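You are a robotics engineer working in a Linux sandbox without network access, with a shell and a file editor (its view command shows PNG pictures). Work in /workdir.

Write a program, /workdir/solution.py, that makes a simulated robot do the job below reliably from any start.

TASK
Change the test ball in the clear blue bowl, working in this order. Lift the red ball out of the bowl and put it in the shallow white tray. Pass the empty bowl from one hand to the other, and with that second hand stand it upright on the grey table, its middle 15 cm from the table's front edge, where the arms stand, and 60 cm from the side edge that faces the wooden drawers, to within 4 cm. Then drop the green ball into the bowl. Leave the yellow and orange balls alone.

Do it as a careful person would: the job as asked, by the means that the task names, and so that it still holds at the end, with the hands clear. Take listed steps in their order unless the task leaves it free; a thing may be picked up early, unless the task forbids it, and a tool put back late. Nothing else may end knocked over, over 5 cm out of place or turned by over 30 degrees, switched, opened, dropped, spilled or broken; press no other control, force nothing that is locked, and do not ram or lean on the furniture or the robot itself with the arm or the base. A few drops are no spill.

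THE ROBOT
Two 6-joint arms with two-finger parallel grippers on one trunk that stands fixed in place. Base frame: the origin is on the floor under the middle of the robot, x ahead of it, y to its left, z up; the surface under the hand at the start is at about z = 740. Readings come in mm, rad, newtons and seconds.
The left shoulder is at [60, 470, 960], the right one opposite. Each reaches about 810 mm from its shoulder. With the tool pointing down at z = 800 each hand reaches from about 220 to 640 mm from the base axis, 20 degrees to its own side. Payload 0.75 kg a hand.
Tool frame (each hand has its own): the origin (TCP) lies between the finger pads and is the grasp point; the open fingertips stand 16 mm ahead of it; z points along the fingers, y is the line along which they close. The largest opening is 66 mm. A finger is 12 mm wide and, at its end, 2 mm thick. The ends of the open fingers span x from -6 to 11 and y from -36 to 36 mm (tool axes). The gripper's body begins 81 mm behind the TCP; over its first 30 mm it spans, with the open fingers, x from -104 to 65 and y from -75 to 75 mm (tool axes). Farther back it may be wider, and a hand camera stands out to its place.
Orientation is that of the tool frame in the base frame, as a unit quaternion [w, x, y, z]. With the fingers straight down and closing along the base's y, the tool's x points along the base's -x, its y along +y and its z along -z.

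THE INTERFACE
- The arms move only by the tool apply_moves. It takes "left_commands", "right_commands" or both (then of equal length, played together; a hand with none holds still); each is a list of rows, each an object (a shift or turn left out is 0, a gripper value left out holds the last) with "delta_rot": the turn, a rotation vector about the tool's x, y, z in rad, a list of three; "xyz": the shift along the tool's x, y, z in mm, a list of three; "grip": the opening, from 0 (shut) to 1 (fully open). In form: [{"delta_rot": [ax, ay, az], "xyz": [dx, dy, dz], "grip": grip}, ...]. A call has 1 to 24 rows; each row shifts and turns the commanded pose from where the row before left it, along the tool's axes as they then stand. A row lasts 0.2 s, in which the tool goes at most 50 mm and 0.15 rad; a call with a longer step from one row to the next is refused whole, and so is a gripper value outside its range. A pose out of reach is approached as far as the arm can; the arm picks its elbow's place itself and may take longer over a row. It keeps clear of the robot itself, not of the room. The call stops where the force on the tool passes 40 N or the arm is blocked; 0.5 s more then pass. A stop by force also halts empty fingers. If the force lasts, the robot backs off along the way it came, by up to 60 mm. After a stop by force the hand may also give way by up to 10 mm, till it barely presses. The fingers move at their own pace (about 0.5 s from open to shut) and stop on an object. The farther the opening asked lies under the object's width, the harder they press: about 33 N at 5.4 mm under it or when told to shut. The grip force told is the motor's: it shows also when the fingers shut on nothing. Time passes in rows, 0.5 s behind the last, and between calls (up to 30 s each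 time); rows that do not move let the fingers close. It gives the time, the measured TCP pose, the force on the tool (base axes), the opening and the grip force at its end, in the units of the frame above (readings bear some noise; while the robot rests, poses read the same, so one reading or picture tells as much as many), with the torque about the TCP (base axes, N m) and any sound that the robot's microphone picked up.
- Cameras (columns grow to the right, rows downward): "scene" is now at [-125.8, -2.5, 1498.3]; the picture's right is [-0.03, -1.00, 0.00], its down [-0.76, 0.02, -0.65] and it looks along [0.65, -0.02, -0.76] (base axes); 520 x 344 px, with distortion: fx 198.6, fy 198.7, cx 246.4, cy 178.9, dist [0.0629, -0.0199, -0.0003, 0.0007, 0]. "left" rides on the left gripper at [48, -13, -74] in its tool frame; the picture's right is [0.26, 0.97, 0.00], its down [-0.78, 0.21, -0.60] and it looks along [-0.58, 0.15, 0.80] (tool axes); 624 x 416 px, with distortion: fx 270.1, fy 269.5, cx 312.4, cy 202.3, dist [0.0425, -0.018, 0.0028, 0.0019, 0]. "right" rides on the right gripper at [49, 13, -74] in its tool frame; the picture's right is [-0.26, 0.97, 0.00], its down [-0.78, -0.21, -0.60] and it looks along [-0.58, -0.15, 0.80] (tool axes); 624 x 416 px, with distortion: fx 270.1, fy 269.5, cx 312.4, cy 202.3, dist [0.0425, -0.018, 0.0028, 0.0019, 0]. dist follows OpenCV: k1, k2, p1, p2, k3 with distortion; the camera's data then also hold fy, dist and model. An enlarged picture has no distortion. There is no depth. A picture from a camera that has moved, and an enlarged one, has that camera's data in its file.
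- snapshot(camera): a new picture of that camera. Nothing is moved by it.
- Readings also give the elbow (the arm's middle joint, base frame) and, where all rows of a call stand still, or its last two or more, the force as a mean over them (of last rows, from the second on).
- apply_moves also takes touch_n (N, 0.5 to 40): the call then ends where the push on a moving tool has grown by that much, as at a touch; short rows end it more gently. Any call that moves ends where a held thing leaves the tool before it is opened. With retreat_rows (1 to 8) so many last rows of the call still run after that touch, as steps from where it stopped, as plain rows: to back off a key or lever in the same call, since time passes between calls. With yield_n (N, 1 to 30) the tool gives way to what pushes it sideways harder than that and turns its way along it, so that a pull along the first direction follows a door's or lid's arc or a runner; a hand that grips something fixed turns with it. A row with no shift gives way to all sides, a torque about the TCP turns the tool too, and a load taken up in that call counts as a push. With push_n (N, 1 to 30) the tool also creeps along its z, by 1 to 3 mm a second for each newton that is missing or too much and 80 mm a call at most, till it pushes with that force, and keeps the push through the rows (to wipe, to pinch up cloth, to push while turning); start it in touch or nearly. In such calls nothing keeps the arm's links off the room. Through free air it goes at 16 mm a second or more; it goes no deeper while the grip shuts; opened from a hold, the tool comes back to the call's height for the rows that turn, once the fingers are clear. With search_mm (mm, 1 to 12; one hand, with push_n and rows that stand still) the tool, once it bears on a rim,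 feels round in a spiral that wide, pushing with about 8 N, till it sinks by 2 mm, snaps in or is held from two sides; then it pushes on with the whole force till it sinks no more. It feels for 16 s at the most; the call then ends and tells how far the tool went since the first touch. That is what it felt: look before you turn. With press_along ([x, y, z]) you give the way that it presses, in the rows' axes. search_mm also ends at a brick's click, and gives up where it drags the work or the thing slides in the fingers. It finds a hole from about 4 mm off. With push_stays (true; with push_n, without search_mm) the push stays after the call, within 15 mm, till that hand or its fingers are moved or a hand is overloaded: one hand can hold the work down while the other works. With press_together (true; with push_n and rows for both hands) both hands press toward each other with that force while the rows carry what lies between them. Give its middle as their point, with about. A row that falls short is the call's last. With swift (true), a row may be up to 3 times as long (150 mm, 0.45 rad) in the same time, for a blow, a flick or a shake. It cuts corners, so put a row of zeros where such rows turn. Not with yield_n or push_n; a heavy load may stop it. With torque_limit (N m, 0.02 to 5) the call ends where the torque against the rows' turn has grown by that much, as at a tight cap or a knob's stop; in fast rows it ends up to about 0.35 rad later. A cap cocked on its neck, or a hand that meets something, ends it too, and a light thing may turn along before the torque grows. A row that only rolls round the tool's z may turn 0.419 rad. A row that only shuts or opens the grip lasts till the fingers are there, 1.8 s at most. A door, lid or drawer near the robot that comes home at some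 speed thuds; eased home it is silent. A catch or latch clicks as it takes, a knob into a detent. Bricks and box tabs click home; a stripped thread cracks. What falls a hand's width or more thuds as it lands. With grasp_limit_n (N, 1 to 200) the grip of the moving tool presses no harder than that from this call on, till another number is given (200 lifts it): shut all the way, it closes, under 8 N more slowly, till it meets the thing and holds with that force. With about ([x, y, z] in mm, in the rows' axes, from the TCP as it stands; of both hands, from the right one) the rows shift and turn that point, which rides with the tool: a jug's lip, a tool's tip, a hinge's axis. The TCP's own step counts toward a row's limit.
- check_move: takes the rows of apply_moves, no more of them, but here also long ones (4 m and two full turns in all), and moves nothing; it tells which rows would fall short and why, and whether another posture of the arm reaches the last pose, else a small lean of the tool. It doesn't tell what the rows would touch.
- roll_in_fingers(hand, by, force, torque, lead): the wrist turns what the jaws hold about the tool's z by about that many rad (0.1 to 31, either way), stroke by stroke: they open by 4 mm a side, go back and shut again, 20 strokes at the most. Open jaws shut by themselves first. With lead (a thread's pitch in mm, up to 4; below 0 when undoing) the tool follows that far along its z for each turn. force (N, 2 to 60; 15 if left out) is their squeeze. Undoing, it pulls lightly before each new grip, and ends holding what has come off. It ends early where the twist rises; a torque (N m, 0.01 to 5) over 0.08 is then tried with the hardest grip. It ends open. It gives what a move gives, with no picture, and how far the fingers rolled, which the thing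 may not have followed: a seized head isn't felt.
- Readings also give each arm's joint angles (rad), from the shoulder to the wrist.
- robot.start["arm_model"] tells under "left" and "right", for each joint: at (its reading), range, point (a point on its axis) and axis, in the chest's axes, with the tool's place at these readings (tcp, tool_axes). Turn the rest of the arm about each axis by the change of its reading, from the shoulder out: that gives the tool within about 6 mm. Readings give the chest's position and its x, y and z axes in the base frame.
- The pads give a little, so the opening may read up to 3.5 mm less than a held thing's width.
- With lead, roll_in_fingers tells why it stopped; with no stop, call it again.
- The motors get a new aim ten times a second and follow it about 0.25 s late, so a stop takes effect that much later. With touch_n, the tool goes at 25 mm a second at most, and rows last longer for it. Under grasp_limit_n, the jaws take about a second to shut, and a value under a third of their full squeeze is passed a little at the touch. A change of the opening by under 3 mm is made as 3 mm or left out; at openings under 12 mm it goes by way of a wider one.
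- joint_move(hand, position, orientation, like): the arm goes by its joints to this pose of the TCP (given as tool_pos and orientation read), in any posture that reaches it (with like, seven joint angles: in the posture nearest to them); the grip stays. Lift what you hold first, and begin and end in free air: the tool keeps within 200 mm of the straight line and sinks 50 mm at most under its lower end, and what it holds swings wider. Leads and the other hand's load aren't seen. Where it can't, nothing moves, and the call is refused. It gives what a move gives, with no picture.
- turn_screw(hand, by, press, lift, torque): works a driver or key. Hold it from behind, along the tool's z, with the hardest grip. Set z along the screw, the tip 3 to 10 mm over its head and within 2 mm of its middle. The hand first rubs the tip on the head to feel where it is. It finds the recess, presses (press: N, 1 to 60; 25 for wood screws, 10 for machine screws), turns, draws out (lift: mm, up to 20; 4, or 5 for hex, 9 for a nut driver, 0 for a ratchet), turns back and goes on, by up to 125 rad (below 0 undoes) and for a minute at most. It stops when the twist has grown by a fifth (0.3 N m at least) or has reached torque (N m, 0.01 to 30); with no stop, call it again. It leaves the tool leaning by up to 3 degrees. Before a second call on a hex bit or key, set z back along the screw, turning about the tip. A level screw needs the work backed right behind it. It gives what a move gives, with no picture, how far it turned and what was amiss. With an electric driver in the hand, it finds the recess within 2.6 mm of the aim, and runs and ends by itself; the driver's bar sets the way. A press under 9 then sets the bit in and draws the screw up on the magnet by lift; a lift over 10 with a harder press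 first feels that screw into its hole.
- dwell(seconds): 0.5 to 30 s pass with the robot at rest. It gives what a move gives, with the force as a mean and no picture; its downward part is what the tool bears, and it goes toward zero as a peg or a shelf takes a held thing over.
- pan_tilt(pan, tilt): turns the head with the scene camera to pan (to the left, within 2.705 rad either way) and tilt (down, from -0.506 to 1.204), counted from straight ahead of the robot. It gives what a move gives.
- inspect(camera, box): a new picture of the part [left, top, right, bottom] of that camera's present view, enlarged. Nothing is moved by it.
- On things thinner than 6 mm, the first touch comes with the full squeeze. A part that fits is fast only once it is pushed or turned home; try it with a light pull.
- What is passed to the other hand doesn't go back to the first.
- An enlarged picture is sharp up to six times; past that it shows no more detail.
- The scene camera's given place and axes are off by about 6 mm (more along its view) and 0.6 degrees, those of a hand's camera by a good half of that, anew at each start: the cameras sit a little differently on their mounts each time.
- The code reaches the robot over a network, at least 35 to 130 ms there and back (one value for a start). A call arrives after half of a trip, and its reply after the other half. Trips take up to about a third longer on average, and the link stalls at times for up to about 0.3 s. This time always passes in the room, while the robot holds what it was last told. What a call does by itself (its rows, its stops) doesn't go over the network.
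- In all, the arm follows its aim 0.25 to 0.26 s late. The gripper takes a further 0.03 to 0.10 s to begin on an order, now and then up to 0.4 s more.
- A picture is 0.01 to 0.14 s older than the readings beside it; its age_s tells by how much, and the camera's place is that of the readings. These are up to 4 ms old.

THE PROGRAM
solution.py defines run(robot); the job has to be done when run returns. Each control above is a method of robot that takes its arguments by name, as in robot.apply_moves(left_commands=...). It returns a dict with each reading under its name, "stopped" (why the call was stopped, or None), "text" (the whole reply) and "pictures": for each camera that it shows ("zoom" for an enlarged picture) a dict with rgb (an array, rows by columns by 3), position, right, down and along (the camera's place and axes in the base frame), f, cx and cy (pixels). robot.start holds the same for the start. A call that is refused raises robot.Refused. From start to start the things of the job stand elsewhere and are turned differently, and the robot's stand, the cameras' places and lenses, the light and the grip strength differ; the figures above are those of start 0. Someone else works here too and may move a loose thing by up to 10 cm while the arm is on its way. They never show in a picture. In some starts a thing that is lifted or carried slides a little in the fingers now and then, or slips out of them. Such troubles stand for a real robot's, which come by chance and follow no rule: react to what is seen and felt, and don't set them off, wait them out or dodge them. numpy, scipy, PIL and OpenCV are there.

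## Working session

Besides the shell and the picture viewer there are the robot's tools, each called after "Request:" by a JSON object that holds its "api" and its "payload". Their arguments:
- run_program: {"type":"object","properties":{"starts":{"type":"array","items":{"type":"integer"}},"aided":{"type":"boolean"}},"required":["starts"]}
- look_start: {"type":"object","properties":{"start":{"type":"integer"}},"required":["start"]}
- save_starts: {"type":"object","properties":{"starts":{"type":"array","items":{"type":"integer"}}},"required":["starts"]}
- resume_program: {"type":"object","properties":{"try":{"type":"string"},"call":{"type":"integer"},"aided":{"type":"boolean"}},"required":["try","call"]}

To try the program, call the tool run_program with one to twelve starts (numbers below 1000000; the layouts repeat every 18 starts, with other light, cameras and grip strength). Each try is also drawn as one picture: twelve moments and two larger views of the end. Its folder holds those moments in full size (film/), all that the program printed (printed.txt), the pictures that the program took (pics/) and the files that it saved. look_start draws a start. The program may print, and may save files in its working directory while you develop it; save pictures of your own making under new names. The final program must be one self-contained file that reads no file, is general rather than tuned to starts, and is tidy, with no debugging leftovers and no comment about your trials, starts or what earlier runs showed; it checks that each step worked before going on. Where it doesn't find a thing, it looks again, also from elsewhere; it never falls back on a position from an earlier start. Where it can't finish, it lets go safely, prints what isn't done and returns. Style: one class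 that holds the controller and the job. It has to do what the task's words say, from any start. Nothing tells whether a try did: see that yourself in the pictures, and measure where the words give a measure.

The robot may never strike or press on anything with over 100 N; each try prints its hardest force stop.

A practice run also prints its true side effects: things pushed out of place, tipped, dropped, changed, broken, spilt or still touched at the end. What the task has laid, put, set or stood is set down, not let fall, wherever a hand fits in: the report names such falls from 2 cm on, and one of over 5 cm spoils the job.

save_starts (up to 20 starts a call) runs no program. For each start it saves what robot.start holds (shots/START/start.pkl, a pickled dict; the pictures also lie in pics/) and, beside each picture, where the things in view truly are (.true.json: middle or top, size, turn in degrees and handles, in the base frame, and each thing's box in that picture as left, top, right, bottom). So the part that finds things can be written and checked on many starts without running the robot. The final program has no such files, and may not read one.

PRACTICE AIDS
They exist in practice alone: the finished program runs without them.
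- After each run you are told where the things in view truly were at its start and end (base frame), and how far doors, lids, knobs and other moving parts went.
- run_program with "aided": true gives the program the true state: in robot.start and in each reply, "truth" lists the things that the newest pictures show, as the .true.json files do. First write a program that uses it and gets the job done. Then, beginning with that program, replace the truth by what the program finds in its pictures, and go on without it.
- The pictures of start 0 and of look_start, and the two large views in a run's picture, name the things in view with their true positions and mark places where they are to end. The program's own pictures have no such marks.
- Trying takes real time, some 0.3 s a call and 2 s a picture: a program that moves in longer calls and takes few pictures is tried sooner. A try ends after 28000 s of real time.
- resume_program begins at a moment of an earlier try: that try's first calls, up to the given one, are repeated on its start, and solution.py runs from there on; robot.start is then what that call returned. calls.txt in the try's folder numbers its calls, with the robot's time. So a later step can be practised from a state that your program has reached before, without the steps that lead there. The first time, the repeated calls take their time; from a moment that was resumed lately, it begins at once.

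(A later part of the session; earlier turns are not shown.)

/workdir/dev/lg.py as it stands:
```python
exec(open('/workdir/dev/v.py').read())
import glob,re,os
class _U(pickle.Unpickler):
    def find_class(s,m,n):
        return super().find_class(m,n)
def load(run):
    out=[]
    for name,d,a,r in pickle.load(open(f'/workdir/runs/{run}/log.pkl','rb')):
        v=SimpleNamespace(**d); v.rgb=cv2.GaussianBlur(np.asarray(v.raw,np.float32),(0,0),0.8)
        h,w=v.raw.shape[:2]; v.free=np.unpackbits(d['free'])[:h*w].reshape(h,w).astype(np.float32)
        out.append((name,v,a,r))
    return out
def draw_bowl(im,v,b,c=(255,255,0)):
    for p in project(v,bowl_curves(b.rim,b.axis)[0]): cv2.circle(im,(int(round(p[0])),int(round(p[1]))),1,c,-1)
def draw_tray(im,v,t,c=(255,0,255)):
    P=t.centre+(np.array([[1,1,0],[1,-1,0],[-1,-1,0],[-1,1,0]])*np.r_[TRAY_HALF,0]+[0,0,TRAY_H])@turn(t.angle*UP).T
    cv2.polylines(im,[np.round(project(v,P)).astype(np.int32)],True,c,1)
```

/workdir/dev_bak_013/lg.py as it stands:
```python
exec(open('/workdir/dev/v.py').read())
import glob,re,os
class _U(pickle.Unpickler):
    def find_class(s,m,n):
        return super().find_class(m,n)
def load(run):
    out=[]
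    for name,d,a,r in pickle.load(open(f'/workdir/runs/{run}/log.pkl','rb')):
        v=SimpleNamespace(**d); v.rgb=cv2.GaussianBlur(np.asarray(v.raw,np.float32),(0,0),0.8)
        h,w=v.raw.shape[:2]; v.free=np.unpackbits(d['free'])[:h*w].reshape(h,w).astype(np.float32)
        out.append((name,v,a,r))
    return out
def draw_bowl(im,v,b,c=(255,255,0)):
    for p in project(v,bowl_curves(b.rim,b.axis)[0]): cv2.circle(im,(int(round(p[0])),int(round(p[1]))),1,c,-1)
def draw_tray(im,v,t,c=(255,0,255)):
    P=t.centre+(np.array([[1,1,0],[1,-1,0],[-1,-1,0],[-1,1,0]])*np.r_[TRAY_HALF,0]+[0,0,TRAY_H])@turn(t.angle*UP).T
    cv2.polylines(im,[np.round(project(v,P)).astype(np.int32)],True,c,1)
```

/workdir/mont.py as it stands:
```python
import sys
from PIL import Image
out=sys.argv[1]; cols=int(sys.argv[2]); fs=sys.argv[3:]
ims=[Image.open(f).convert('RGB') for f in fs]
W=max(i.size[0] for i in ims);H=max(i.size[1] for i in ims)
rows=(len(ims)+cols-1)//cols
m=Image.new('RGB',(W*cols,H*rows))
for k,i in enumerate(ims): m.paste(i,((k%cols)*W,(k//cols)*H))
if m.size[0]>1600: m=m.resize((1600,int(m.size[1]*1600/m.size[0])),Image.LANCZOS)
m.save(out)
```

```bash
cd /workdir && cat dev/p2_vision.py dev/p3_shapes.py
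```

```text
# ---------------------------------------------------------------- geometry

def unit(v):
    v = np.asarray(v, float)
    return v / np.linalg.norm(v, axis=-1, keepdims=True)


def turn(rotation_vector):
    return Rotation.from_rotvec(rotation_vector).as_matrix()


def turn_vector(matrix):
    return Rotation.from_matrix(matrix).as_rotvec()


def swing(a, b):
    """The least rotation that takes direction a to direction b."""
    normal = np.cross(a, b)
    sine = np.linalg.norm(normal)
    return turn(normal * np.arctan2(sine, a @ b) / max(sine, 1e-12))


def heading(angle):
    return np.stack([np.cos(angle), np.sin(angle), np.zeros_like(angle)], -1)


def at_height(point, z):
    return np.array([point[0], point[1], z], float)


def level_distance(a, b):
    return np.linalg.norm(np.asarray(a)[..., :2] - np.asarray(b)[..., :2], axis=-1)


def grid(*ranges):
    return np.stack(np.meshgrid(*ranges, indexing="ij"), -1).reshape(-1, len(ranges))


def steps(limit, step):
    count = int(round(limit / step))
    return np.arange(-count, count + 1) * step


def finger_section(z, opening, side):
    """Corners of a finger's cross-section at z in the tool frame: inner face, then outer."""
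    back = TIP_Z - z
    front_x, rear_x = min(9.3 + 0.204 * back, 26), max(-0.7 - 0.35 * back, -26)
    inner = side * (opening / 2 + min(0.095 * back, 6))
    outer = side * (opening / 2 + min(2.2 + 0.417 * back, 28))
    return np.array([[front_x, inner, z], [rear_x, inner, z], [front_x, outer, z], [rear_x, outer, z]])


# ---------------------------------------------------------------- pictures

def make_view(picture):
    left, _, right = np.linalg.svd(np.column_stack([picture[k] for k in ("right", "down", "along")]))
    rgb = cv2.GaussianBlur(np.asarray(picture["rgb"], np.float32), (0, 0), 0.8)
    return SimpleNamespace(
        rgb=rgb, position=np.array(picture["position"], float), axes=left @ right,
        focal=np.array([picture["f"], picture.get("fy", picture["f"])]),
        middle=np.array([picture["cx"], picture["cy"]]),
        dist=np.array(picture.get("dist", np.zeros(5)), float),
        free=np.ones(rgb.shape[:2], np.float32))


def project(view, points):
    """Pixels of points; far outside the picture for those that the lens doesn't take in."""
    local = (points - view.position) @ view.axes
    depth = np.maximum(local[..., 2], 1e-3)
    x, y = local[..., 0] / depth, local[..., 1] / depth
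    r2 = np.minimum(x * x + y * y, 3.0)
    k1, k2, p1, p2, k3 = view.dist
    radial = 1 + r2 * (k1 + r2 * (k2 + r2 * k3))
    xy = np.clip(x * y, -1.5, 1.5)
    bent = np.stack([x * radial + 2 * p1 * xy + p2 * (r2 + 2 * np.minimum(x * x, 3)),
                     y * radial + 2 * p2 * xy + p1 * (r2 + 2 * np.minimum(y * y, 3))], -1)
    return np.clip(bent * view.focal + view.middle, -5000, 5000)


def rays(view, pixels):
    (fx, fy), (cx, cy) = view.focal, view.middle
    flat = cv2.undistortPoints(np.asarray(pixels, float).reshape(-1, 1, 2),
                               np.array([[fx, 0, cx], [0, fy, cy], [0, 0, 1]]), view.dist)[:, 0]
    return unit(np.column_stack([flat, np.ones(len(flat))])) @ view.axes.T


def on_plane(view, ray, z):
    return view.position + ray * (z - view.position[2]) / np.minimum(ray[..., 2:], -1e-3)


def sample(image, pixels):
    return map_coordinates(image, [pixels[..., 1], pixels[..., 0]], order=1, cval=0.0)


def curve_normals(view, points, tangents):
    """Pixels of points on a curve, and the curve's normals in the picture."""
    pixels = project(view, points)
    along = project(view, points + 0.5 * tangents) - pixels
    return pixels, unit(along[..., ::-1] * [1, -1] + 1e-9)


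def peaks(pixels, normals, offsets, response):
    """Best pixel along each normal (offsets: a row for each pixel), and the response there."""
    values = response(pixels[:, None] + offsets[..., None] * normals[:, None])
    rows, best = np.arange(len(pixels)), values.argmax(1)
    inside = (best > 0) & (best < values.shape[1] - 1)
    offset = np.broadcast_to(offsets, values.shape)[rows, best]
    return pixels + offset[:, None] * normals, values[rows, best] * inside


def hide_fingers(view, tool, opening):
    for side in (-1, 1):
        corners = np.vstack([finger_section(z, opening, side) for z in (TIP_Z, 0, -20, -40, -50, -60)])
        pixels = project(view, tool[0] + corners @ tool[1].T)
        hull = cv2.convexHull(np.round(pixels).astype(np.int32))
        cv2.fillConvexPoly(view.free, hull, 0.0)
        cv2.polylines(view.free, [hull], True, 0.0, 5)


def fit_mount(view, opening):
    """Where a hand's camera sits, from the outline of the fingertips in a view given in the tool
    frame. Returns (position, axes), or None if the outline doesn't show."""
    points, tangents = [], []
    for side in (-1, 1):
        tip, shank = finger_section(TIP_Z, opening, side), finger_section(-14, opening, side)
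        for a, b, count in ((shank[2], tip[2], 16), (tip[0], tip[1], 8), (tip[1], shank[1], 16)):
            points.append(a + np.linspace(0.08, 0.92, count)[:, None] * (b - a))
            tangents.append(np.tile(-side * unit(b - a), (count, 1)))
    points, tangents = np.vstack(points), np.vstack(tangents)
    light = view.rgb.max(2) + 12

    def moved(x):
        return SimpleNamespace(**{**vars(view), "position": view.position + x[:3], "axes": view.axes @ turn(x[3:])})

    shifts = grid(steps(12, 1), steps(10, 1), steps(12, 2))
    _, normals = curve_normals(view, points, tangents)
    pixels = project(view, points - shifts[:, None])
    contrast = np.log((sample(light, pixels + 4 * normals) + 1) / (sample(light, pixels - 4 * normals) + 1))
    x = np.r_[shifts[np.clip(contrast, -0.5, 0.5).mean(1).argmax()], 0, 0, 0]
    for reach in (6, 4, 3):
        pixels, normals = curve_normals(moved(x), points, tangents)
        half = 0.7 * normals[:, None]
        edge, _ = peaks(pixels, normals, steps(reach, 0.25)[None],
                        lambda p: sample(light, p + half) - sample(light, p - half))
        fit = least_squares(lambda x: np.r_[((project(moved(x), points) - edge) * normals).sum(1) / 0.5,
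                                            x[:3] / 3.5, x[3:] / 0.005], x, loss="soft_l1", x_scale="jac")
        x = fit.x
    good = np.abs(fit.fun[:len(points)]) < 2
    if min(half.mean() for half in np.split(good, 2)) < 0.6:
        return None
    return moved(x).position, moved(x).axes


def fit_cone(directions, tolerance):
    """Axis and half angle of the cone through most of the directions, and which lie on it."""
    picks = np.random.default_rng(0).integers(len(directions), size=(80, 3))
    a, b, c = directions[picks].transpose(1, 0, 2)
    normals = np.cross(b - a, c - a)
    normals = normals[np.linalg.norm(normals, axis=1) > 1e-12]
    axes = unit(normals) * np.sign(normals @ directions.mean(0))[:, None]
    angles = np.arccos(np.clip(axes @ directions.T, -1, 1))
    radii = np.arccos(np.clip((axes * a[np.linalg.norm(np.cross(b - a, c - a), axis=1) > 1e-12]).sum(1), -1, 1))
    off = (angles - radii[:, None]) / tolerance
    best = ((np.abs(off) < 1).sum(1) - 0.5 * (off > 2).sum(1)).argmax()
    good = np.abs(off[best]) < 1
    for _ in range(2):
        scaled = np.linalg.lstsq(directions[good], np.ones(good.sum()), rcond=None)[0]
        axis, radius = unit(scaled), np.arccos(min(1 / np.linalg.norm(scaled), 1))
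        good = np.abs(np.arccos(np.clip(directions @ axis, -1, 1)) - radius) < tolerance
        if good.sum() < 4:
            break
    return axis, radius, good


def find_balls(view, colour):
    """Round patches of that colour: the ray to each, its place as told by its size, and a score."""
    (low, high), mix = COLOURS[colour]
    hsv = cv2.cvtColor(view.rgb / 255, cv2.COLOR_RGB2HSV)
    hue = (hsv[..., 0] + 60) % 360 - 60
    mask = (hue > low) & (hue < high) & (hsv[..., 1] > 0.4) & (hsv[..., 2] > 0.1)
    strength = view.rgb @ np.array(mix, np.float32)
    mask &= strength > 0.35 * maximum_filter(strength * mask, 71)       # leaves out reflections
    mask = cv2.morphologyEx(mask.astype(np.uint8), cv2.MORPH_OPEN, np.ones((3, 3), np.uint8))
    contours = cv2.findContours(mask, cv2.RETR_EXTERNAL, cv2.CHAIN_APPROX_NONE)[0]
    pixel, found = 1 / view.focal[0], []
    for contour in sorted(contours, key=cv2.contourArea, reverse=True)[:25]:
        area = cv2.contourArea(contour)
        if area < 25 or area < 0.6 * cv2.contourArea(cv2.convexHull(contour)):
            continue
        size = np.sqrt(area / np.pi)
        axis, radius, _ = fit_cone(rays(view, contour[:, 0]), (0.7 + 0.02 * size) * pixel)
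        if not 0.4 * size < radius / pixel < 2 * size:
            continue
        for reach in (2.5 + 0.06 * size, 2.0):
            ring = heading(np.linspace(0, 2 * np.pi, 48, endpoint=False)) @ swing(UP, axis).T
            pixels = project(view, view.position + 100 * (axis + np.tan(radius) * ring))
            normals = unit(pixels - project(view, view.position + 100 * axis) + 1e-9)
            half = 0.8 * normals[:, None]
            edge, rise = peaks(pixels, normals, steps(reach, 0.125)[None],
                               lambda p: sample(strength, p - half) - sample(strength, p + half))
            clear = (rise > max(0.25 * rise.max(), 2)) & (sample(view.free, edge + 2 * normals) > 0.99)
            if clear.sum() < 14:
                break
            axis, radius, good = fit_cone(rays(view, edge[clear]), (0.4 + 0.01 * size) * pixel)
        else:
            if good.sum() >= 16 and radius > pixel:
                found.append(SimpleNamespace(ray=axis, centre=view.position + axis * BALL_R / np.sin(radius),
                                             score=good.sum() / 48))
    return found


def bowl_curves(rim, axis):
    """Points on the bowl's rim (the first RIM_POINTS) and on the crease of its bottom, with tangents."""
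    tilt = swing(UP, axis)
    counts = RIM_POINTS, RIM_POINTS // 3
    angles = np.concatenate([np.linspace(0, 2 * np.pi, count, endpoint=False) for count in counts])
    radii = np.repeat([RIM_R, RING_R], counts)[:, None]
    drops = np.repeat([0, RIM_H - RING_H], counts)[:, None]
    return rim + (radii * heading(angles) - drops * UP) @ tilt.T, heading(angles + np.pi / 2) @ tilt.T


def find_bowl(view, rim, axis, span, height_doubt=12, tilt_doubt=0.08):
    """The bowl (middle of its rim, and axis) within span of the given place, or None.
    The rim shows as a violet line. If too little of that is seen, its white glints count as well."""
    scale = view.focal[0] / np.linalg.norm(rim - view.position)
    patch = np.ones((int(5 * scale) + 5,) * 2, np.uint8)
    red, green, blue = view.rgb.transpose(2, 0, 1)
    violet = np.maximum((blue - green - 0.6 * np.abs(green - red)) / (blue + 30), 0)
    glint = 0.45 * np.tanh(1.4 * cv2.morphologyEx(np.log(view.rgb.min(2) + 15), cv2.MORPH_TOPHAT, patch))
    glint *= cv2.dilate((violet > 0.14).astype(np.uint8), patch, iterations=2)

    xs, ys, zs = steps(span[0], 4), steps(span[1], 4), steps(height_doubt, 6)
    shifts = grid(xs, ys, zs)
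    outlines = project(view, bowl_curves(rim, axis)[0][::5] + shifts[:, None])
    best = None
    for signal in (violet, np.maximum(violet, glint)):
        ridges = np.clip(cv2.morphologyEx(signal, cv2.MORPH_TOPHAT, patch) - 0.03, 0, 0.12) * (signal > 0.2)
        ridges = cv2.GaussianBlur(ridges, (0, 0), 2.5 * scale) * view.free
        votes = sample(ridges, outlines).sum(1).reshape(len(xs), len(ys), len(zs))
        tops = np.where(votes == maximum_filter(votes, 5), votes, 0).ravel()
        for index in np.argsort(-tops)[:3]:
            if tops[index] > 0.5 * tops.max():
                bowl = refine_bowl(view, signal, rim + shifts[index], axis, rim[2], height_doubt, tilt_doubt)
                if bowl and (best is None or bowl.score > best.score):
                    best = bowl
        if best and best.cover > 0.6:
            break
    return best


def find_bowl_at_height(view, rim, span):
    """The same for an upright bowl whose height is known better than the camera's."""
    bowl = find_bowl(view, rim, UP, span)
    if bowl:
        bowl.rim = on_plane(view, unit(bowl.rim - view.position), rim[2])
    return bowl


def refine_bowl(view, signal, rim, axis, height, height_doubt, tilt_doubt):
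    def pose(x):
        return x[:3], turn([x[3], x[4], 0]) @ axis

    x = np.r_[rim, 0, 0]
    for reach in (9, 6, 4, 2.5, 2):
        points, tangents = bowl_curves(*pose(x))
        pixels, normals = curve_normals(view, points, tangents)
        scale = view.focal[0] / np.maximum((points - view.position) @ view.axes[:, 2], 20)
        flank = (np.maximum(2.5 * scale, 2.5)[:, None] * normals)[:, None]
        along = 1.5 * normals[:, None, ::-1] * [1, -1]

        def ridge(p):
            mid, one, other = (sum(sample(signal, p + side * flank + k * along) for k in (-1, 0, 1)) / 3
                               for side in (0, -1, 1))
            return (mid - 0.75 * np.maximum(one, other) - 0.25 * np.minimum(one, other)) * (mid > 0.2)

        found, height_of_ridge = peaks(pixels, normals, np.maximum(reach * scale, 2)[:, None] * steps(1, 0.04), ridge)
        in_view = sample(view.free, pixels) > 0.99
        seen = in_view & (height_of_ridge > 0.04) & (sample(view.free, found) > 0.99)
        if seen[:RIM_POINTS].sum() < 15:
            return None
        slack = (0.3 + 0.12 * reach) * scale + 0.3

        def misses(x):
            return (((project(view, bowl_curves(*pose(x))[0]) - found) * normals).sum(1) / slack)[seen]

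        def cost(x):
            miss = misses(x)
            return np.r_[0.5 * np.sign(miss) * np.sqrt(np.log1p(miss ** 2)),
                         (x[2] - height) / height_doubt, x[3:] / tilt_doubt]

        x = least_squares(cost, x, x_scale=[1, 1, 1, 0.02, 0.02], max_nfev=12).x
    seen[seen] = np.abs(misses(x)) < 1.5
    cover = seen[:RIM_POINTS].sum() / max(in_view[:RIM_POINTS].sum(), 45)
    if cover < 0.45:
        return None
    return SimpleNamespace(rim=pose(x)[0], axis=pose(x)[1], cover=cover, score=seen.mean())


def find_tray(view, low, high, angles=np.radians(np.arange(0, 180, 3)), least_score=0.6):
    """The tray (middle and heading of its long side) with its middle between low and high, or None.
    Its rim is a thin bright line, and its floor is lighter than the table."""
    step, margin = 2.0, 48
    low, high = np.asarray(low[:2], float), np.asarray(high[:2], float)
    xs, ys = (np.arange(low[k] - margin * step, high[k] + margin * step, step) for k in (0, 1))
    pixels = project(view, grid(xs, ys, [TABLE_Z + TRAY_H])).reshape(len(xs), len(ys), 2)
    flat, light = (np.log(sample(image, pixels) + 15) for image in (view.rgb.min(2), view.rgb.max(2)))
    valid = cv2.erode((sample(view.free, pixels) > 0.99).astype(np.float32), np.ones((7, 7), np.uint8))
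    rows, columns = flat.shape[0] - 2 * margin, flat.shape[1] - 2 * margin
    long_sides = grid(np.linspace(-54, 54, 13), TRAY_HALF[1] * np.array([-1, 1]))
    short_sides = grid(TRAY_HALF[0] * np.array([-1, 1]), np.linspace(-34, 34, 9))
    floor, around = grid([-40, -20, 0, 20, 40], [-20, 0, 20]), 1.25 * np.vstack([long_sides, short_sides])[::3]

    def total(image, points):
        return sum(image[i:i + rows, j:j + columns] for i, j in np.round(points @ spin.T / step).astype(int) + margin)

    def mean_light(points):
        return total(light * valid, points) / (total(valid, points) + 1e-3)

    def line(across):
        flanks = [cv2.warpAffine(flat, np.array([[1, 0, side * across[1]], [0, 1, side * across[0]]]), flat.shape[::-1])
                  for side in (-2.0, 2.0)]
        ridge = np.clip((flat - 0.85 * np.maximum(*flanks) - 0.15 * np.minimum(*flanks)) / 0.07, 0, 1)
        return valid * (0.7 * cv2.dilate(ridge, np.ones((3, 3), np.uint8)) + 0.3 * ridge)

    best = SimpleNamespace(score=0.0)
    for angle in angles:
        spin = turn(angle * UP)[:2, :2]
        one = total(line(spin[:, 1]), long_sides) / len(long_sides)
        other = total(line(spin[:, 0]), short_sides) / len(short_sides)
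        score = np.sqrt(one * other) * np.clip(0.6 + (mean_light(floor) - mean_light(around)) / 0.4, 0, 1)
        if score.max() > best.score:
            middle = low + step * np.array(np.unravel_index(score.argmax(), score.shape))
            best = SimpleNamespace(centre=at_height(middle, TABLE_Z), angle=angle, score=float(score.max()))
    return best if best.score > least_score else None


def find_edge(view, anchor, outward, distances, length, turn_doubt):
    """The table's edge: the straight line at which grey gives way to the beige floor, at one of
    the distances from anchor along outward. Returns its outward normal and distance, or None."""
    red, green, blue = view.rgb.transpose(2, 0, 1)
    beige = np.clip(((red + green) / 2 - blue) / (green + 40), -0.1, 0.25)
    light = np.log(green + 15)
    along, best = steps(length / 2, 6), SimpleNamespace(score=0.0)
    offsets = np.arange(distances[0] - 16, distances[1] + 16, 1.0)
    for angle in steps(turn_doubt, 0.008):
        normal = turn(angle * UP) @ outward
        pixels = project(view, at_height(anchor, TABLE_Z) + offsets[:, None, None] * normal
                         + along[:, None] * np.cross(UP, normal))
        tint, bright = sample(beige, pixels), sample(light, pixels)
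        valid = sample(view.free, pixels) > 0.99
        at = np.arange(16, len(offsets) - 16)
        rise = [np.clip((tint[at + k] - tint[at - k]) / 0.08, -1, 1) for k in (2, 6, 14)]
        lit = bright[at + 4] > bright[at - 4] - 0.1
        score = (np.mean(rise, 0) * lit * valid[at - 14] * valid[at + 14]).sum(1) * 6
        if score.max() > best.score:
            best = SimpleNamespace(normal=normal, distance=offsets[at[score.argmax()]], score=score.max())
    return best if best.score > 70 else None


# ---------------------------------------------------------------- grips and clearances

def tool_axes(yaw, pitch=0.0, roll=0.0):
    """Fingers down with the hand's camera looking toward yaw; pitch swings the fingers that way."""
    return turn(yaw * UP) @ DOWN @ turn([0, -pitch, 0]) @ turn([roll, 0, 0])


def backed(pose, distance):
    return pose[0] - distance * pose[1][:, 2], pose[1]


def standing_bowl(place, lift=0.0):
    return SimpleNamespace(rim=at_height(place, TABLE_Z + RIM_H + lift), axis=UP)


def rim_grip(hand, bowl, azimuth, pitch):
    """The pose that pinches the bowl's wall on the side given by azimuth."""
    tilt = swing(UP, bowl.axis)
    along_wall = tilt @ tool_axes(azimuth - SIDE[hand] * np.pi / 2, roll=SIDE[hand] * RIM_LEAN)
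    axes = along_wall @ turn([0, -pitch, 0])
    on_rim = bowl.rim + RIM_R * tilt @ heading(azimuth)
    return on_rim + RIM_DEPTH * along_wall[:, 2] - BALL_SEAT[0] * axes[:, 0], axes


def ball_seat(axes):
    """Where a lying ball is gripped: nearer the tips if a leaning hand would touch the floor."""
    tips = np.vstack([finger_section(TIP_Z, BALL_OPENING, side) for side in (-1, 1)]) - BALL_SEAT
    return BALL_SEAT + np.clip(3.5 - BALL_R - (tips @ axes[2]).min(), 0, 2.5) * UP


def hand_points(hand, opening):
    """Points on the side of the gripper that faces the work, in the tool frame; the fingertips first."""
    fingers = [finger_section(z, opening, side) for z in (TIP_Z, 6, -4, -14, -24, -34, -44, -54, -64) for side in (-1, 1)]
    rail = grid([-22, 0, 22], np.linspace(-77, 77, 13), [-74])
    camera = grid([40, 52, 65], np.array([-11, 11]) - 13 * SIDE[hand], [-68, -88])
    bracket = grid([-104, -80, -55], [-22, 0, 22], [-86])
    return np.vstack(fingers + [rail, camera, bracket])


def gap_to(name, thing, points):
    """Distance from points to the wall of the bowl or the tray, or to a ball."""
    if name == "bowl":
        flat = np.stack([level_distance(points, thing.rim), points[..., 2] - thing.rim[2] + RIM_H], -1)
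        a, b = BOWL_WALL[:-1], BOWL_WALL[1:]
        share = np.clip(((flat[..., None, :] - a) * (b - a)).sum(-1) / ((b - a) ** 2).sum(-1), 0, 1)
        return np.linalg.norm(flat[..., None, :] - a - share[..., None] * (b - a), axis=-1).min(-1) - 2
    if name == "tray":
        return np.hypot(tray_inset(thing, points), np.maximum(points[..., 2] - TABLE_Z - TRAY_H, 0)) - 2
    return np.linalg.norm(points - thing.centre, axis=-1) - BALL_R


def tray_inset(tray, points):
    """How far points lie inside the tray's wall, seen from above; negative outside."""
    beyond = np.abs(((points - tray.centre) @ turn(tray.angle * UP))[..., :2]) - TRAY_HALF
    return -np.linalg.norm(np.maximum(beyond, 0), axis=-1) - np.minimum(beyond.max(-1), 0)


def place_of(thing):
    return thing.rim if hasattr(thing, "rim") else thing.centre
```

```bash
cd /workdir && cat build.sh dev/p9_debug.py dev/p9_fault.py dev/ed.py dev/rep.py dev/h.py dev/t23.py
```

```text
#!/bin/bash
# usage: build.sh [extra files...]
cd /workdir; cat dev/p1_head.py dev/p2_vision.py dev/p3_shapes.py dev/p4_job.py "$@" > solution.py; python3 -m py_compile solution.py


# ---- development wrapper
import pickle, time, functools
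_LOG=[]; _F=open('debug.txt','w'); _J=[None]
np.set_printoptions(precision=1,suppress=True,linewidth=250)
def _say(*a):
    print(f"[{_J[0].reading['t']:6.1f} #{_N[0]}]" if _J[0] else '',*a,file=_F,flush=True)
_N=[0]
_mv=make_view
def make_view(p):
    v=_mv(p); v.raw=p['rgb']; v.call=_N[0]; return v
def _fmt(x):
    if isinstance(x,SimpleNamespace): return '<'+' '.join(f"{k}={_fmt(v*57.3 if k in('axis','normal','angle') else v)}" for k,v in vars(x).items() if k!='ray')+'>'
    if isinstance(x,(list,tuple)): return '['+' '.join(_fmt(v) for v in x)+']'
    if isinstance(x,(float,np.floating)): return f'{x:.2f}'
    if isinstance(x,np.ndarray) and x.shape==(3,3): return 'R(x%s z%s)'%(np.array2string(x[:,0],precision=2),np.array2string(x[:,2],precision=2))
    return str(x)
def _wrap(name):
    f=globals()[name]
    def g(view,*a):
        t=time.process_time(); r=f(view,*a)
        if name!='find_balls' or hasattr(view,'tool'): _say('   ',name,_fmt(a) if name=='find_balls' else '','->',_fmt(r),f'{time.process_time()-t:.1f}s', ('tool '+_fmt(view.tool[0])) if hasattr(view,'tool') else '')
        d={k:v for k,v in vars(view).items() if k not in('rgb','free')}; d['free']=np.packbits(view.free>0.5)
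        _LOG.append((name,d,a,r)); return r
    globals()[name]=g
for _n in('find_bowl','find_balls','find_tray','find_edge','fit_mount'): _wrap(_n)
def _trace(name,res=False):
    f=getattr(BowlJob,name)
    def g(self,*a,**k):
        if not res: _say(name,_fmt(a))
        t=time.process_time(); r=f(self,*a,**k)
        if res: _say(name,_fmt(a) if name not in('ball_in_hand','held_bowl') else '','=>',_fmt(r),f'{time.process_time()-t:.1f}s')
        if name=='survey': _say('   things',{k:_fmt(v) for k,v in self.things.items()})
        if name=='measure_front_edge': _say('   MARK',self.mark())
        return r
    setattr(BowlJob,name,g)
for _n in('survey','measure_front_edge','shift_ball','pick_ball','put_ball','take_rim','stand_bowl','lower','release','grasp','free_hands','restand_bowl'): _trace(_n)
for _n in('ball_grip','plan_pass','ball_in_hand','held_bowl'): _trace(_n,True)
class _R:
    def __init__(s,r): s.r=r; s.start=r.start; s.Refused=r.Refused; s.tr={}
    def __getattr__(s,n):
        def g(**k):
            r=getattr(s.r,n)(**k); _N[0]+=1
            if n=='apply_moves':
                h=list(k)[0].split('_')[0]; j=_J[0]
                _say('      move',h,len(k[h+'_commands']),'pos',np.array(r[h+'_tool_pos']),'lag',np.array(r[h+'_tool_pos'])-j.aim[h][0],'F',np.array(r[h+'_wrist_force']),'w',r[h+'_grip_width'],r['stopped'] or '',[l for l in r['text'].split('\n') if not l.startswith(('t:','left_','right_','chest','head','left joints','right joints'))] or '')
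            if r.get('truth'):
                t=[(x['name'][:6],x['centre'],x.get('tilt')) for x in r['truth'] if x['name'] in('ball','bowl','ball tray')]
                new=[x for x in t if str(x) not in s.tr]
                for x in new: s.tr[str(x)]=1
                if new: _say('   TRUTH',new)
            return r
        return g
_print=print
def run(robot):
    j=BowlJob(_R(robot)); _J[0]=j
    try: _main(j)
    finally: pickle.dump(_LOG,open('log.pkl','wb'))
def print(*a,**k):
    _print(*a,**k)
    if 'file' not in k: _say('PRINT',*a)
def _main(j): j.work()
_M={(311.8, 167.9, 1052.8): 0, (348.1, 66.4, 1032.4): 1, (332.0, 121.0, 1002.4): 2, (269.0, 107.8, 1082.4): 3, (269.6, 107.5, 1078.6): 4, (351.2, 45.4, 1034.2): 5, (289.9, 17.6, 1061.4): 6, (301.8, 186.4, 1112.5): 7, (366.6, 201.0, 1024.9): 8, (371.1, 290.6, 1069.7): 9, (350.1, 52.4, 1001.6): 10, (393.0, 339.3, 1083.1): 11, (401.1, 255.8, 1023.1): 12, (335.4, 114.4, 1028.0): 13, (289.8, 12.9, 1049.9): 14, (327.5, 135.6, 1003.0): 15, (287.3, 40.0, 1048.2): 16, (335.0, 114.0, 1001.8): 17, (315.0, 161.9, 1040.0): 18, (352.3, 38.2, 1021.9): 19, (317.0, 157.4, 1067.4): 20, (334.5, 116.0, 1050.1): 21, (260.8, 128.1, 1078.4): 22, (350.5, 48.3, 1000.2): 23, (344.8, 83.1, 1026.3): 24, (402.1, 288.8, 1062.6): 25, (355.7, 220.9, 1060.3): 26, (349.9, 229.7, 1077.2): 27, (289.4, 19.1, 1068.7): 28, (436.3, 387.4, 1043.1): 29, (350.2, 228.9, 1086.5): 30, (346.2, 75.5, 1001.7): 31, (289.9, 16.5, 1066.0): 32, (342.0, 92.6, 1002.1): 33, (344.8, 80.1, 1002.5): 34, (326.2, 138.2, 1002.2): 35, (359.4, 214.3, 1032.2): 36, (351.0, 46.3, 1000.7): 37}
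def _main(j):
    s=min(_M.items(),key=lambda kv:np.linalg.norm(np.array(kv[0])-j.robot.start['left_tool_pos']))[1]
    plan={0:('red',1,.5),1:('red',1,1),2:('bowl',2,.5),3:('bowl2',1,.5),4:('green',1,.5),5:('pass',2,1),6:('red',1,0),7:('green',1,1),8:('red',2,1),
          13:('bowl',2,1),14:('bowl2',1,.7),15:('green',1,.3),16:('red',1,.7),17:('bowl',1,1)}.get(s%18)
    print('start',s,plan)
    if s%18 in(9,11,12):
        f=j.best_rim_grip
        def g(hand,bowl,pitch):
            c,a=f(hand,bowl,pitch)
            return (c+500*(hand=='left' and level_distance(bowl.rim,j.mark())<1 and not j.second_hand),a)
        j.best_rim_grip=g
    st={'n':0,'on':False,'done':False}
    play=j.play; put=j.put_ball
    def put_ball(*a): st['on']=True; put(*a); st['on']=False
    j.put_ball=put_ball
    def faulty(hand,rows):
        if plan and not st['done'] and 'xyz' in rows[0]:
            what=j.held[hand]; victim=hand
            if what=='bowl' and j.second_hand: what='bowl2' if hand==j.second_hand else None
            if what in('red','green') and not st['on']: what=None
            if not j.held[hand] and j.held[OTHER[hand]]=='bowl' and not j.second_hand: what='pass'; victim=OTHER[hand]
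            if what==plan[0]:
                st['n']+=1
                if st['n']==plan[1]:
                    st['done']=True; k=int(len(rows)*plan[2])
                    g=(j.opening(victim)+(25 if j.held[victim]=='bowl' else 8))/66
                    if victim==hand:
                        rows=rows[:k]+[dict(r,grip=g) for r in rows[k:k+2]]+[{'grip':g},{},{},{}]
                        play(hand,rows)
                    else: play(hand,rows); play(victim,[{'grip':g},{},{},{}])
                    play(victim,[{'grip':0},{}])
                    if victim!=hand: return
                    j.aim[hand]=j.pose(hand)
                    raise RuntimeError('injected slip')
        play(hand,rows)
    j.play=faulty
    j.work()
def sub(f,a,b,n=1):
    f='/workdir/dev/'+{'h':'p1_head.py','v':'p2_vision.py','s':'p3_shapes.py','j':'p4_job.py','d':'p9_debug.py'}.get(f,f)
    s=open(f).read(); assert s.count(a)>=1,(f,a)
    assert n==0 or s.count(a)==1,('many',a)
    open(f,'w').write(s.replace(a,b))
def cut(f,a,b,new):
    f='/workdir/dev/'+{'h':'p1_head.py','v':'p2_vision.py','s':'p3_shapes.py','j':'p4_job.py','d':'p9_debug.py'}.get(f,f)
    s=open(f).read(); i=s.index(a); k=s.index(b,i) if b else len(s)
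    open(f,'w').write(s[:i]+new+s[k:])
import sys,re,glob,ast,numpy as np
sys.path.insert(0,'/workdir/dev')
for d in sorted(glob.glob(f'/workdir/runs/{sys.argv[1]}_start*'),key=lambda d:int(d.split('start')[1])):
    L=open(d+'/debug.txt').read().split('\n'); Fs=[]
    for l in L:
        m=re.search(r' F \[([^\]]*)\]',l)
        if m: Fs.append(np.linalg.norm([float(x) for x in m.group(1).split()]))
    tr=[re.search(r'score=([\d.]+)|None',l).group(0)[-4:] for l in L if 'find_tray' in l and 'tool' in l]
    print('==',d.split('/')[-1],'maxF %.0f'%max(Fs),'tray',tr[:6])
    for l in L:
        if 'PRINT' in l and 'Done' not in l or (' move ' in l and not re.search(r' w [\d.]+\s*$',l)): print('  ',l[:400])
exec(open('/workdir/dev/v.py').read())
exec(open('/workdir/dev/p3_shapes.py').read()+open('/workdir/dev/p4_job.py').read())
def job(s):
    st=pickle.load(open(f'/workdir/shots/{s}/start.pkl','rb'))
    j=BowlJob(SimpleNamespace(start=st,Refused=KeyError)); j.mount=dict(j.told_mount); T=truth(s)
    j.things={c:SimpleNamespace(centre=T[c].astype(float)) for c in COLOURS}
    j.things['bowl']=SimpleNamespace(rim=T['bowl'],axis=UP); j.things['tray']=SimpleNamespace(centre=at_height(T['tray'],740),angle=np.pi/2)
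    j.front=np.array([-1.,0,0]),-(T['goal'][0]-150); j.side=np.array([0,-1.,0]),-(T['goal'][1]-600)
    return j
exec(open('/workdir/dev/h.py').read())
for s in range(18):
    out=[]
    for ang in np.radians(np.arange(0,360,45)):
        j=job(s); j.things['red'].centre=j.things['tray'].centre+[0,22,17]
        j.things['bowl'].rim=j.things['bowl'].rim+95*heading(ang)
        if j.room(j.things['bowl'].rim,'bowl')<60: out.append('   .   '); continue
        try: p=j.plan_pass(); out.append('%s%+.0f%+.0f  '%(p[0][0],p[1]/.27,p[2]/.27))
        except RuntimeError: out.append(' NONE  ')
    o2=[]
    for ang in np.radians(np.arange(0,360,45)):
        j=job(s); pl=j.mark()+95*heading(ang)
        c=min(sum(j.best_rim_grip('left', standing_bowl(place), pitch)[0] for place in (pl,j.mark()))+8*pitch**2 for pitch in np.arange(-1,4)*.27)
        o2.append('%4.0f'%c)
    print(s,''.join(out),'| restand',''.join(o2))
```

```bash
cd /workdir && ls runs/016_start12 | head; grep -n "PRINT\|plan_pass" runs/016_start12/debug.txt | cut -c1-220; cat dev/show.py
```

```text
calls.txt
debug.txt
film
film.png
log.pkl
pics
printed.txt
solution.py
1:[   0.0 #0] PRINT start 12 None
87:[  63.8 #47] plan_pass [] => [left 0.00 0.81 [465. 120. 740.] 1.87] 0.2s
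135:[ 101.4 #79] PRINT Setback: the right hand didn't get round the bowl's rim
180:[ 131.4 #102] plan_pass [] => [left 0.00 0.81 [465. 120. 740.] 1.87] 0.2s
215:[ 160.3 #125] PRINT Setback: the right hand doesn't see the bowl where it was
262:[ 189.6 #148] plan_pass [] => [left 0.00 0.81 [465. 120. 740.] 1.87] 0.2s
299:[ 217.1 #171] PRINT Setback: the right hand doesn't see the bowl where it was
344:[ 246.5 #194] plan_pass [] => [left 0.00 0.81 [465. 120. 740.] 1.87] 0.2s
389:[ 282.0 #224] PRINT Setback: the right hand didn't get round the bowl's rim
433:[ 308.7 #245] plan_pass [] => [left 0.00 0.81 [465. 120. 740.] 1.87] 0.2s
468:[ 337.5 #268] PRINT Setback: the right hand doesn't see the bowl where it was
512:[ 366.0 #290] plan_pass [] => [left 0.00 0.81 [465. 120. 740.] 1.87] 0.2s
543:[ 392.7 #311] PRINT Setback: the right hand doesn't see the bowl where it was
587:[ 420.8 #333] plan_pass [] => [left 0.00 0.81 [465. 120. 740.] 1.87] 0.1s
621:[ 448.4 #356] PRINT Setback: the right hand doesn't see the bowl where it was
666:[ 477.6 #379] plan_pass [] => [left 0.00 0.81 [465. 120. 740.] 1.87] 0.2s
807:[ 578.3 #459] PRINT Done; the bowl stands 3 mm from its mark.
exec(open('/workdir/dev/lg.py').read())
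run=sys.argv[1]; calls=[int(c) for c in sys.argv[2:]]
L=load(run); fs=[]
for c in calls:
    xs=[x for x in L if x[1].call==c]
    if not xs: print('none',c); continue
    v=xs[0][1]; im=np.array(v.raw,np.uint8).copy()
    cs=cv2.findContours((v.free<0.5).astype(np.uint8),cv2.RETR_LIST,cv2.CHAIN_APPROX_NONE)[0]
    cv2.drawContours(im,cs,-1,(0,255,255),1)
    for n,v,a,r in xs:
        if n=='find_bowl':
            if r: draw_bowl(im,v,r)
            else: draw_bowl(im,v,SimpleNamespace(rim=a[0],axis=a[1]),(255,0,0))
        if n=='find_tray' and r: draw_tray(im,v,r)
        if n=='find_balls':
            for b in r:
                ring=heading(np.linspace(0,6.28,24))@swing(UP,b.ray).T
                for p in project(v,b.centre+ring*BALL_R): cv2.circle(im,(int(round(p[0])),int(round(p[1]))),1,(255,255,255),-1)
    cv2.putText(im,str(c),(5,20),0,0.6,(255,255,0))
    Image.fromarray(im).save(f'/tmp/s{c}.png'); fs.append(f'/tmp/s{c}.png')
os.system(f'python3 /workdir/mont.py /tmp/m.png {2 if len(fs)<5 else 3} '+' '.join(fs))
```

```bash
cd /workdir && n=$(grep -n "plan_pass" runs/016_start12/debug.txt | head -1 | cut -d: -f1); sed -n "$n,+75p" runs/016_start12/debug.txt | cut -c1-260
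```

```text
[  63.8 #47] plan_pass [] => [left 0.00 0.81 [465. 120. 740.] 1.87] 0.2s
[  63.8 #47] take_rim [left <rim=[471.4 120.2 816. ] axis=[ 0.   0.  57.3]> 1.55 0.00]
[  63.8 #48]       move left 2 pos [ 391.8  338.  1045.5] lag [ 1.8 -2.  -4.5] F [-0.6 -1.1 -5.9] w 46.4  
[  68.2 #49]       move left 8 pos [477.5 216.9 915.1] lag [0.6 0.3 0.7] F [-11.5   6.2   0.9] w 46.4  
[  70.4 #50]     find_bowl  -> <rim=[451.1 118.  807.1] axis=[-0.8 -3.4 57.2] cover=0.89 score=0.53> 0.1s tool [477.5 217.  914.5]
[  70.4 #51]       move left 8 pos [456.9 190.8 847.7] lag [ 1.7 -0.6  5.3] F [ 3.4 -0.8  5.4] w 46.4  
[  72.8 #52]     find_bowl  -> <rim=[450.4 112.1 809.8] axis=[-1.1 -3.2 57.2] cover=1.00 score=0.48> 0.1s tool [456.8 191.1 847.3]
[  72.8 #53]       move left 6 pos [453.9 176.2 798.7] lag [0.3 0.6 2. ] F [-9.9  6.7  4.5] w 46.4  
[  74.9 #54]     find_bowl  -> <rim=[450.1 109.2 809.9] axis=[-0.9 -2.9 57.2] cover=1.00 score=0.34> 0.1s tool [453.6 176.5 798.2]
[  74.9 #55]       move left 2 pos [456.2 171.9 801.7] lag [1.4 0.4 2.1] F [-12.1   7.7   2.9] w 46.4  
[  76.1 #56]     find_bowl  -> <rim=[450.6 109.6 810.1] axis=[-0.7 -3.3 57.2] cover=0.98 score=0.35> 0.2s tool [456.5 172.3 801. ]
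[  76.1 #56] grasp [left bowl]
[  76.1 #57]       move left 2 pos [456.7 170.  802. ] lag [ 1.9 -1.5  2.4] F [-2.9  1.6  2.3] w 2.8  
[  76.1 #57]    TRUTH [('bowl', [456.0, 109.0, 781.0], 3)]
[  77.7 #58]       move left 7 pos [453.  172.1 839.4] lag [ -3.7   2.1 -16.6] F [ 0.   1.4 -9.7] w 2.8  
[  77.7 #58]    TRUTH [('bowl', [450.0, 110.0, 818.0], 1)]
[  79.7 #59]     find_bowl  -> <rim=[460.7 121.  856.4] axis=[ 0.2  1.1 57.3] cover=0.91 score=0.78> 0.2s 
[  79.7 #59] held_bowl  => <rim=[460.7 121.  856.4] axis=[ 0.2  1.1 57.3] cover=0.91 score=0.78> 0.2s
[  79.7 #60]       move left 6 pos [437.1 167.7 846.1] lag [  0.3   1.2 -12.7] F [15.2 -9.3 -4.5] w 2.8  
[  79.7 #60]    TRUTH [('bowl', [456.0, 110.0, 821.0], 1)]
[  81.8 #61]     find_bowl  -> <rim=[466.1 119.4 861. ] axis=[ 0.7 -0.8 57.3] cover=0.85 score=0.75> 0.1s 
[  81.8 #61] held_bowl  => <rim=[466.1 119.4 861. ] axis=[ 0.7 -0.8 57.3] cover=0.85 score=0.75> 0.1s
[  81.8 #61] take_rim [right <rim=[466.1 119.4 861. ] axis=[ 0.7 -0.8 57.3] cover=0.85 score=0.75> 5.01 0.81]
[  81.8 #62]       move right 2 pos [ 391.4 -340.6 1048.5] lag [ 1.4 -0.6 -1.5] F [-0.5 -0.2 -1.4] w 46.0  
[  83.3 #63]       move right 14 pos [414.    7.4 930.7] lag [-1.3 -4.5  3.8] F [ -6.4 -12.7   2.7] w 46.0  
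[  83.3 #63]    TRUTH [('bowl', [456.0, 110.0, 822.0], 1)]
[  86.9 #64]     find_bowl  -> <rim=[447.4 113.  867.5] axis=[ 4.  -5.8 56.9] cover=0.92 score=0.41> 0.2s tool [414.5   7.4 930.7]
[  86.9 #65]       move right 7 pos [442.5  38.3 881.8] lag [0.1 0.5 5. ] F [ -9.6 -12.4   3.8] w 46.0  
[  89.3 #66]     find_bowl  -> <rim=[453.4 109.4 867.5] axis=[ 4.  -6.2 56.8] cover=0.87 score=0.42> 0.2s tool [443.   38.3 881.5]
[  89.3 #67]       move right 5 pos [473.2  49.5 849.8] lag [-0.2 -1.1  4.1] F [ -9.6 -13.3   5.1] w 46.0  
[  89.3 #67]    TRUTH [('bowl', [456.0, 110.0, 823.0], 1)]
[  91.2 #68]     find_bowl  -> <rim=[443.4 114.6 871.6] axis=[ 4.8 -6.7 56.7] cover=0.75 score=0.21> 0.1s tool [473.4  49.7 849.7]
[  91.2 #69]       move right 3 pos [464.7  56.4 850.1] lag [ 1.3 -1.2  0.4] F [-3.5 -7.2 -0.4] w 46.0  
[  91.2 #69]    TRUTH [('bowl', [456.0, 109.0, 823.0], 1)]
[  92.7 #70]     find_bowl  -> <rim=[432.4 112.6 871.6] axis=[ 5.6 -7.  56.6] cover=0.73 score=0.23> 0.2s tool [464.9  56.5 849.9]
[  92.7 #71]       move right 3 pos [453.8  52.7 841.2] lag [  3.   -3.1 -11.8] F [ 9.8 16.  -6.8] w 46.0  
[  92.7 #71]    TRUTH [('bowl', [454.0, 108.0, 823.0], 1)]
[  94.2 #72]     find_bowl  -> <rim=[426.9 110.9 876.8] axis=[ 4.2 -6.9 56.7] cover=0.57 score=0.13> 0.4s tool [454.5  52.9 840.9]
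[  94.2 #73]       move right 3 pos [445.1  54.8 854. ] lag [  1.3  -1.2 -16.9] F [ 9.9 16.3 -7.8] w 46.0  
[  94.2 #73]    TRUTH [('bowl', [455.0, 108.0, 823.0], 1)]
[  95.9 #74]     find_bowl  -> <rim=[445.7 105.7 867.6] axis=[ 4.1 -5.7 56.9] cover=0.78 score=0.36> 0.1s tool [445.2  54.9 853.7]
[  95.9 #75]       move right 5 pos [437.4  26.9 884.5] lag [ -0.7  -0.2 -13.2] F [ 7.5 15.7 -7.4] w 46.0  
[  95.9 #75]    TRUTH [('bowl', [455.0, 108.0, 824.0], 1)]
[  97.8 #76]     find_bowl  -> <rim=[452.1 108.2 869.9] axis=[ 3.8 -6.1 56.8] cover=0.88 score=0.42> 0.2s tool [437.7  27.  884.2]
[  97.8 #77]       move right 6 pos [471.2  49.6 873.2] lag [-1.7 -0.5  6.8] F [ -8.7 -14.1   3.3] w 46.0  
[  99.9 #78]     find_bowl  -> <rim=[454.2 108.1 871.1] axis=[ 3.6 -6.2 56.8] cover=0.98 score=0.40> 0.1s tool [471.7  49.6 873. ]
[  99.9 #79]       move right 3 pos [474.9  48.8 854.1] lag [-1.2 -1.6  6.7] F [ -8.5 -14.4   3.4] w 46.0  
[  99.9 #79]    TRUTH [('bowl', [455.0, 108.0, 824.0], 0)]
[ 101.4 #79] PRINT Setback: the right hand didn't get round the bowl's rim
[ 101.4 #79] free_hands []
[ 101.4 #79] release [right 42.00]
[ 101.4 #80]       move right 5 pos [475.9  48.4 853.7] lag [-0.2 -2.   6.3] F [ -8.3 -12.7   4.6] w 43.0  
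[ 101.4 #80]    TRUTH [('bowl', [455.0, 108.0, 825.0], 0)]
[ 103.0 #81]       move right 3 pos [474.7  47.  853.2] lag [ -1.4  -3.4 -14.5] F [-2.9 -5.2 -3.4] w 43.0  
[ 104.2 #82]       move right 2 pos [473.8  45.8 852.4] lag [ -2.3  -4.6 -22.3] F [-0.5 -1.1 -7.8] w 43.0  
[ 104.2 #82]    TRUTH [('bowl', [456.0, 108.0, 825.0], 0)]
[ 105.3 #83]       move right 2 pos [474.1  46.4 859.1] lag [ -2.   -4.  -22.6] F [-0.5  0.  -8.6] w 43.0  
[ 106.3 #84]       move right 6 pos [448.4  24.7 895.9] lag [  0.8  -2.6 -17.2] F [10.4 16.4 -4.9] w 43.0  
[ 106.3 #84]    TRUTH [('bowl', [456.0, 108.0, 826.0], 0)]
[ 108.2 #85]       move right 15 pos [ 389.6 -337.5 1040.4] lag [-0.4  2.5 -9.6] F [ 0.1  0.5 -7.2] w 43.0  
[ 111.8 #85] lower [left 46.50]
[ 111.8 #86]       move left 4 pos [439.4 164.4 833. ] lag [ 2.6 -2.1  6.7] F [ 2.  -1.7  5.3] w 2.8  
[ 111.8 #86]    TRUTH [('bowl', [460.0, 106.0, 810.0], 1)]
[ 113.2 #87]       move left 3 pos [435.8 166.8 818. ] lag [ 1.8 -2.   6.7] F [ 1.8 -1.7  5.8] w 2.8  
[ 113.2 #87]    TRUTH [('bowl', [456.0, 109.0, 794.0], 0)]
[ 114.4 #88]       move left 2 pos [436.1 166.7 813.9] lag [ 2.1 -2.1  6.6] F [ 0.7 -1.   5. ] w 2.8  
[ 114.4 #88]    TRUTH [('bowl', [457.0, 109.0, 789.0], 0)]
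[ 115.4 #89]       move left 2 pos [436.5 167.3 808.1] lag [ 2.5 -1.5  4.8] F [ 0.2 -1.7  4.2] w 2.8  
[ 115.4 #89]    TRUTH [('bowl', [457.0, 110.0, 784.0], 0)]
[ 116.5 #90]       move left 2 pos [436.9 167.1 804.5] lag [ 2.9 -1.7  5.2] F [ 1.3 -1.9  5.1] w 2.8  
[ 116.5 #90]    TRUTH [('bowl', [458.0, 110.0, 780.0], 0)]
[ 117.5 #91]       move left 2 pos [437.9 166.2 802.6] lag [ 3.9 -2.6  7.3] F [ 2.1 -0.1  7.2] w 2.8  
[ 117.5 #91]    TRUTH [('bowl', [459.0, 109.0, 779.0], 1)]
[ 118.6 #92]       move left 2 pos [438.7 165.8 802.3] lag [ 4.7 -3.  11. ] F [-1.2  2.4 12.5] w 2.8  
[ 118.6 #92]    TRUTH [('bowl', [459.0, 108.0, 779.0], 1)]
[ 119.8 #93]       move left 2 pos [440.  164.5 801.6] lag [ 6.  -4.3 14.3] F [-2.2  1.8 14.8] w 2.8  
```

```bash
cd /workdir && python3 dev/show.py 016_start12 64 66 68 70 72 74
```

```text
(no output)
```

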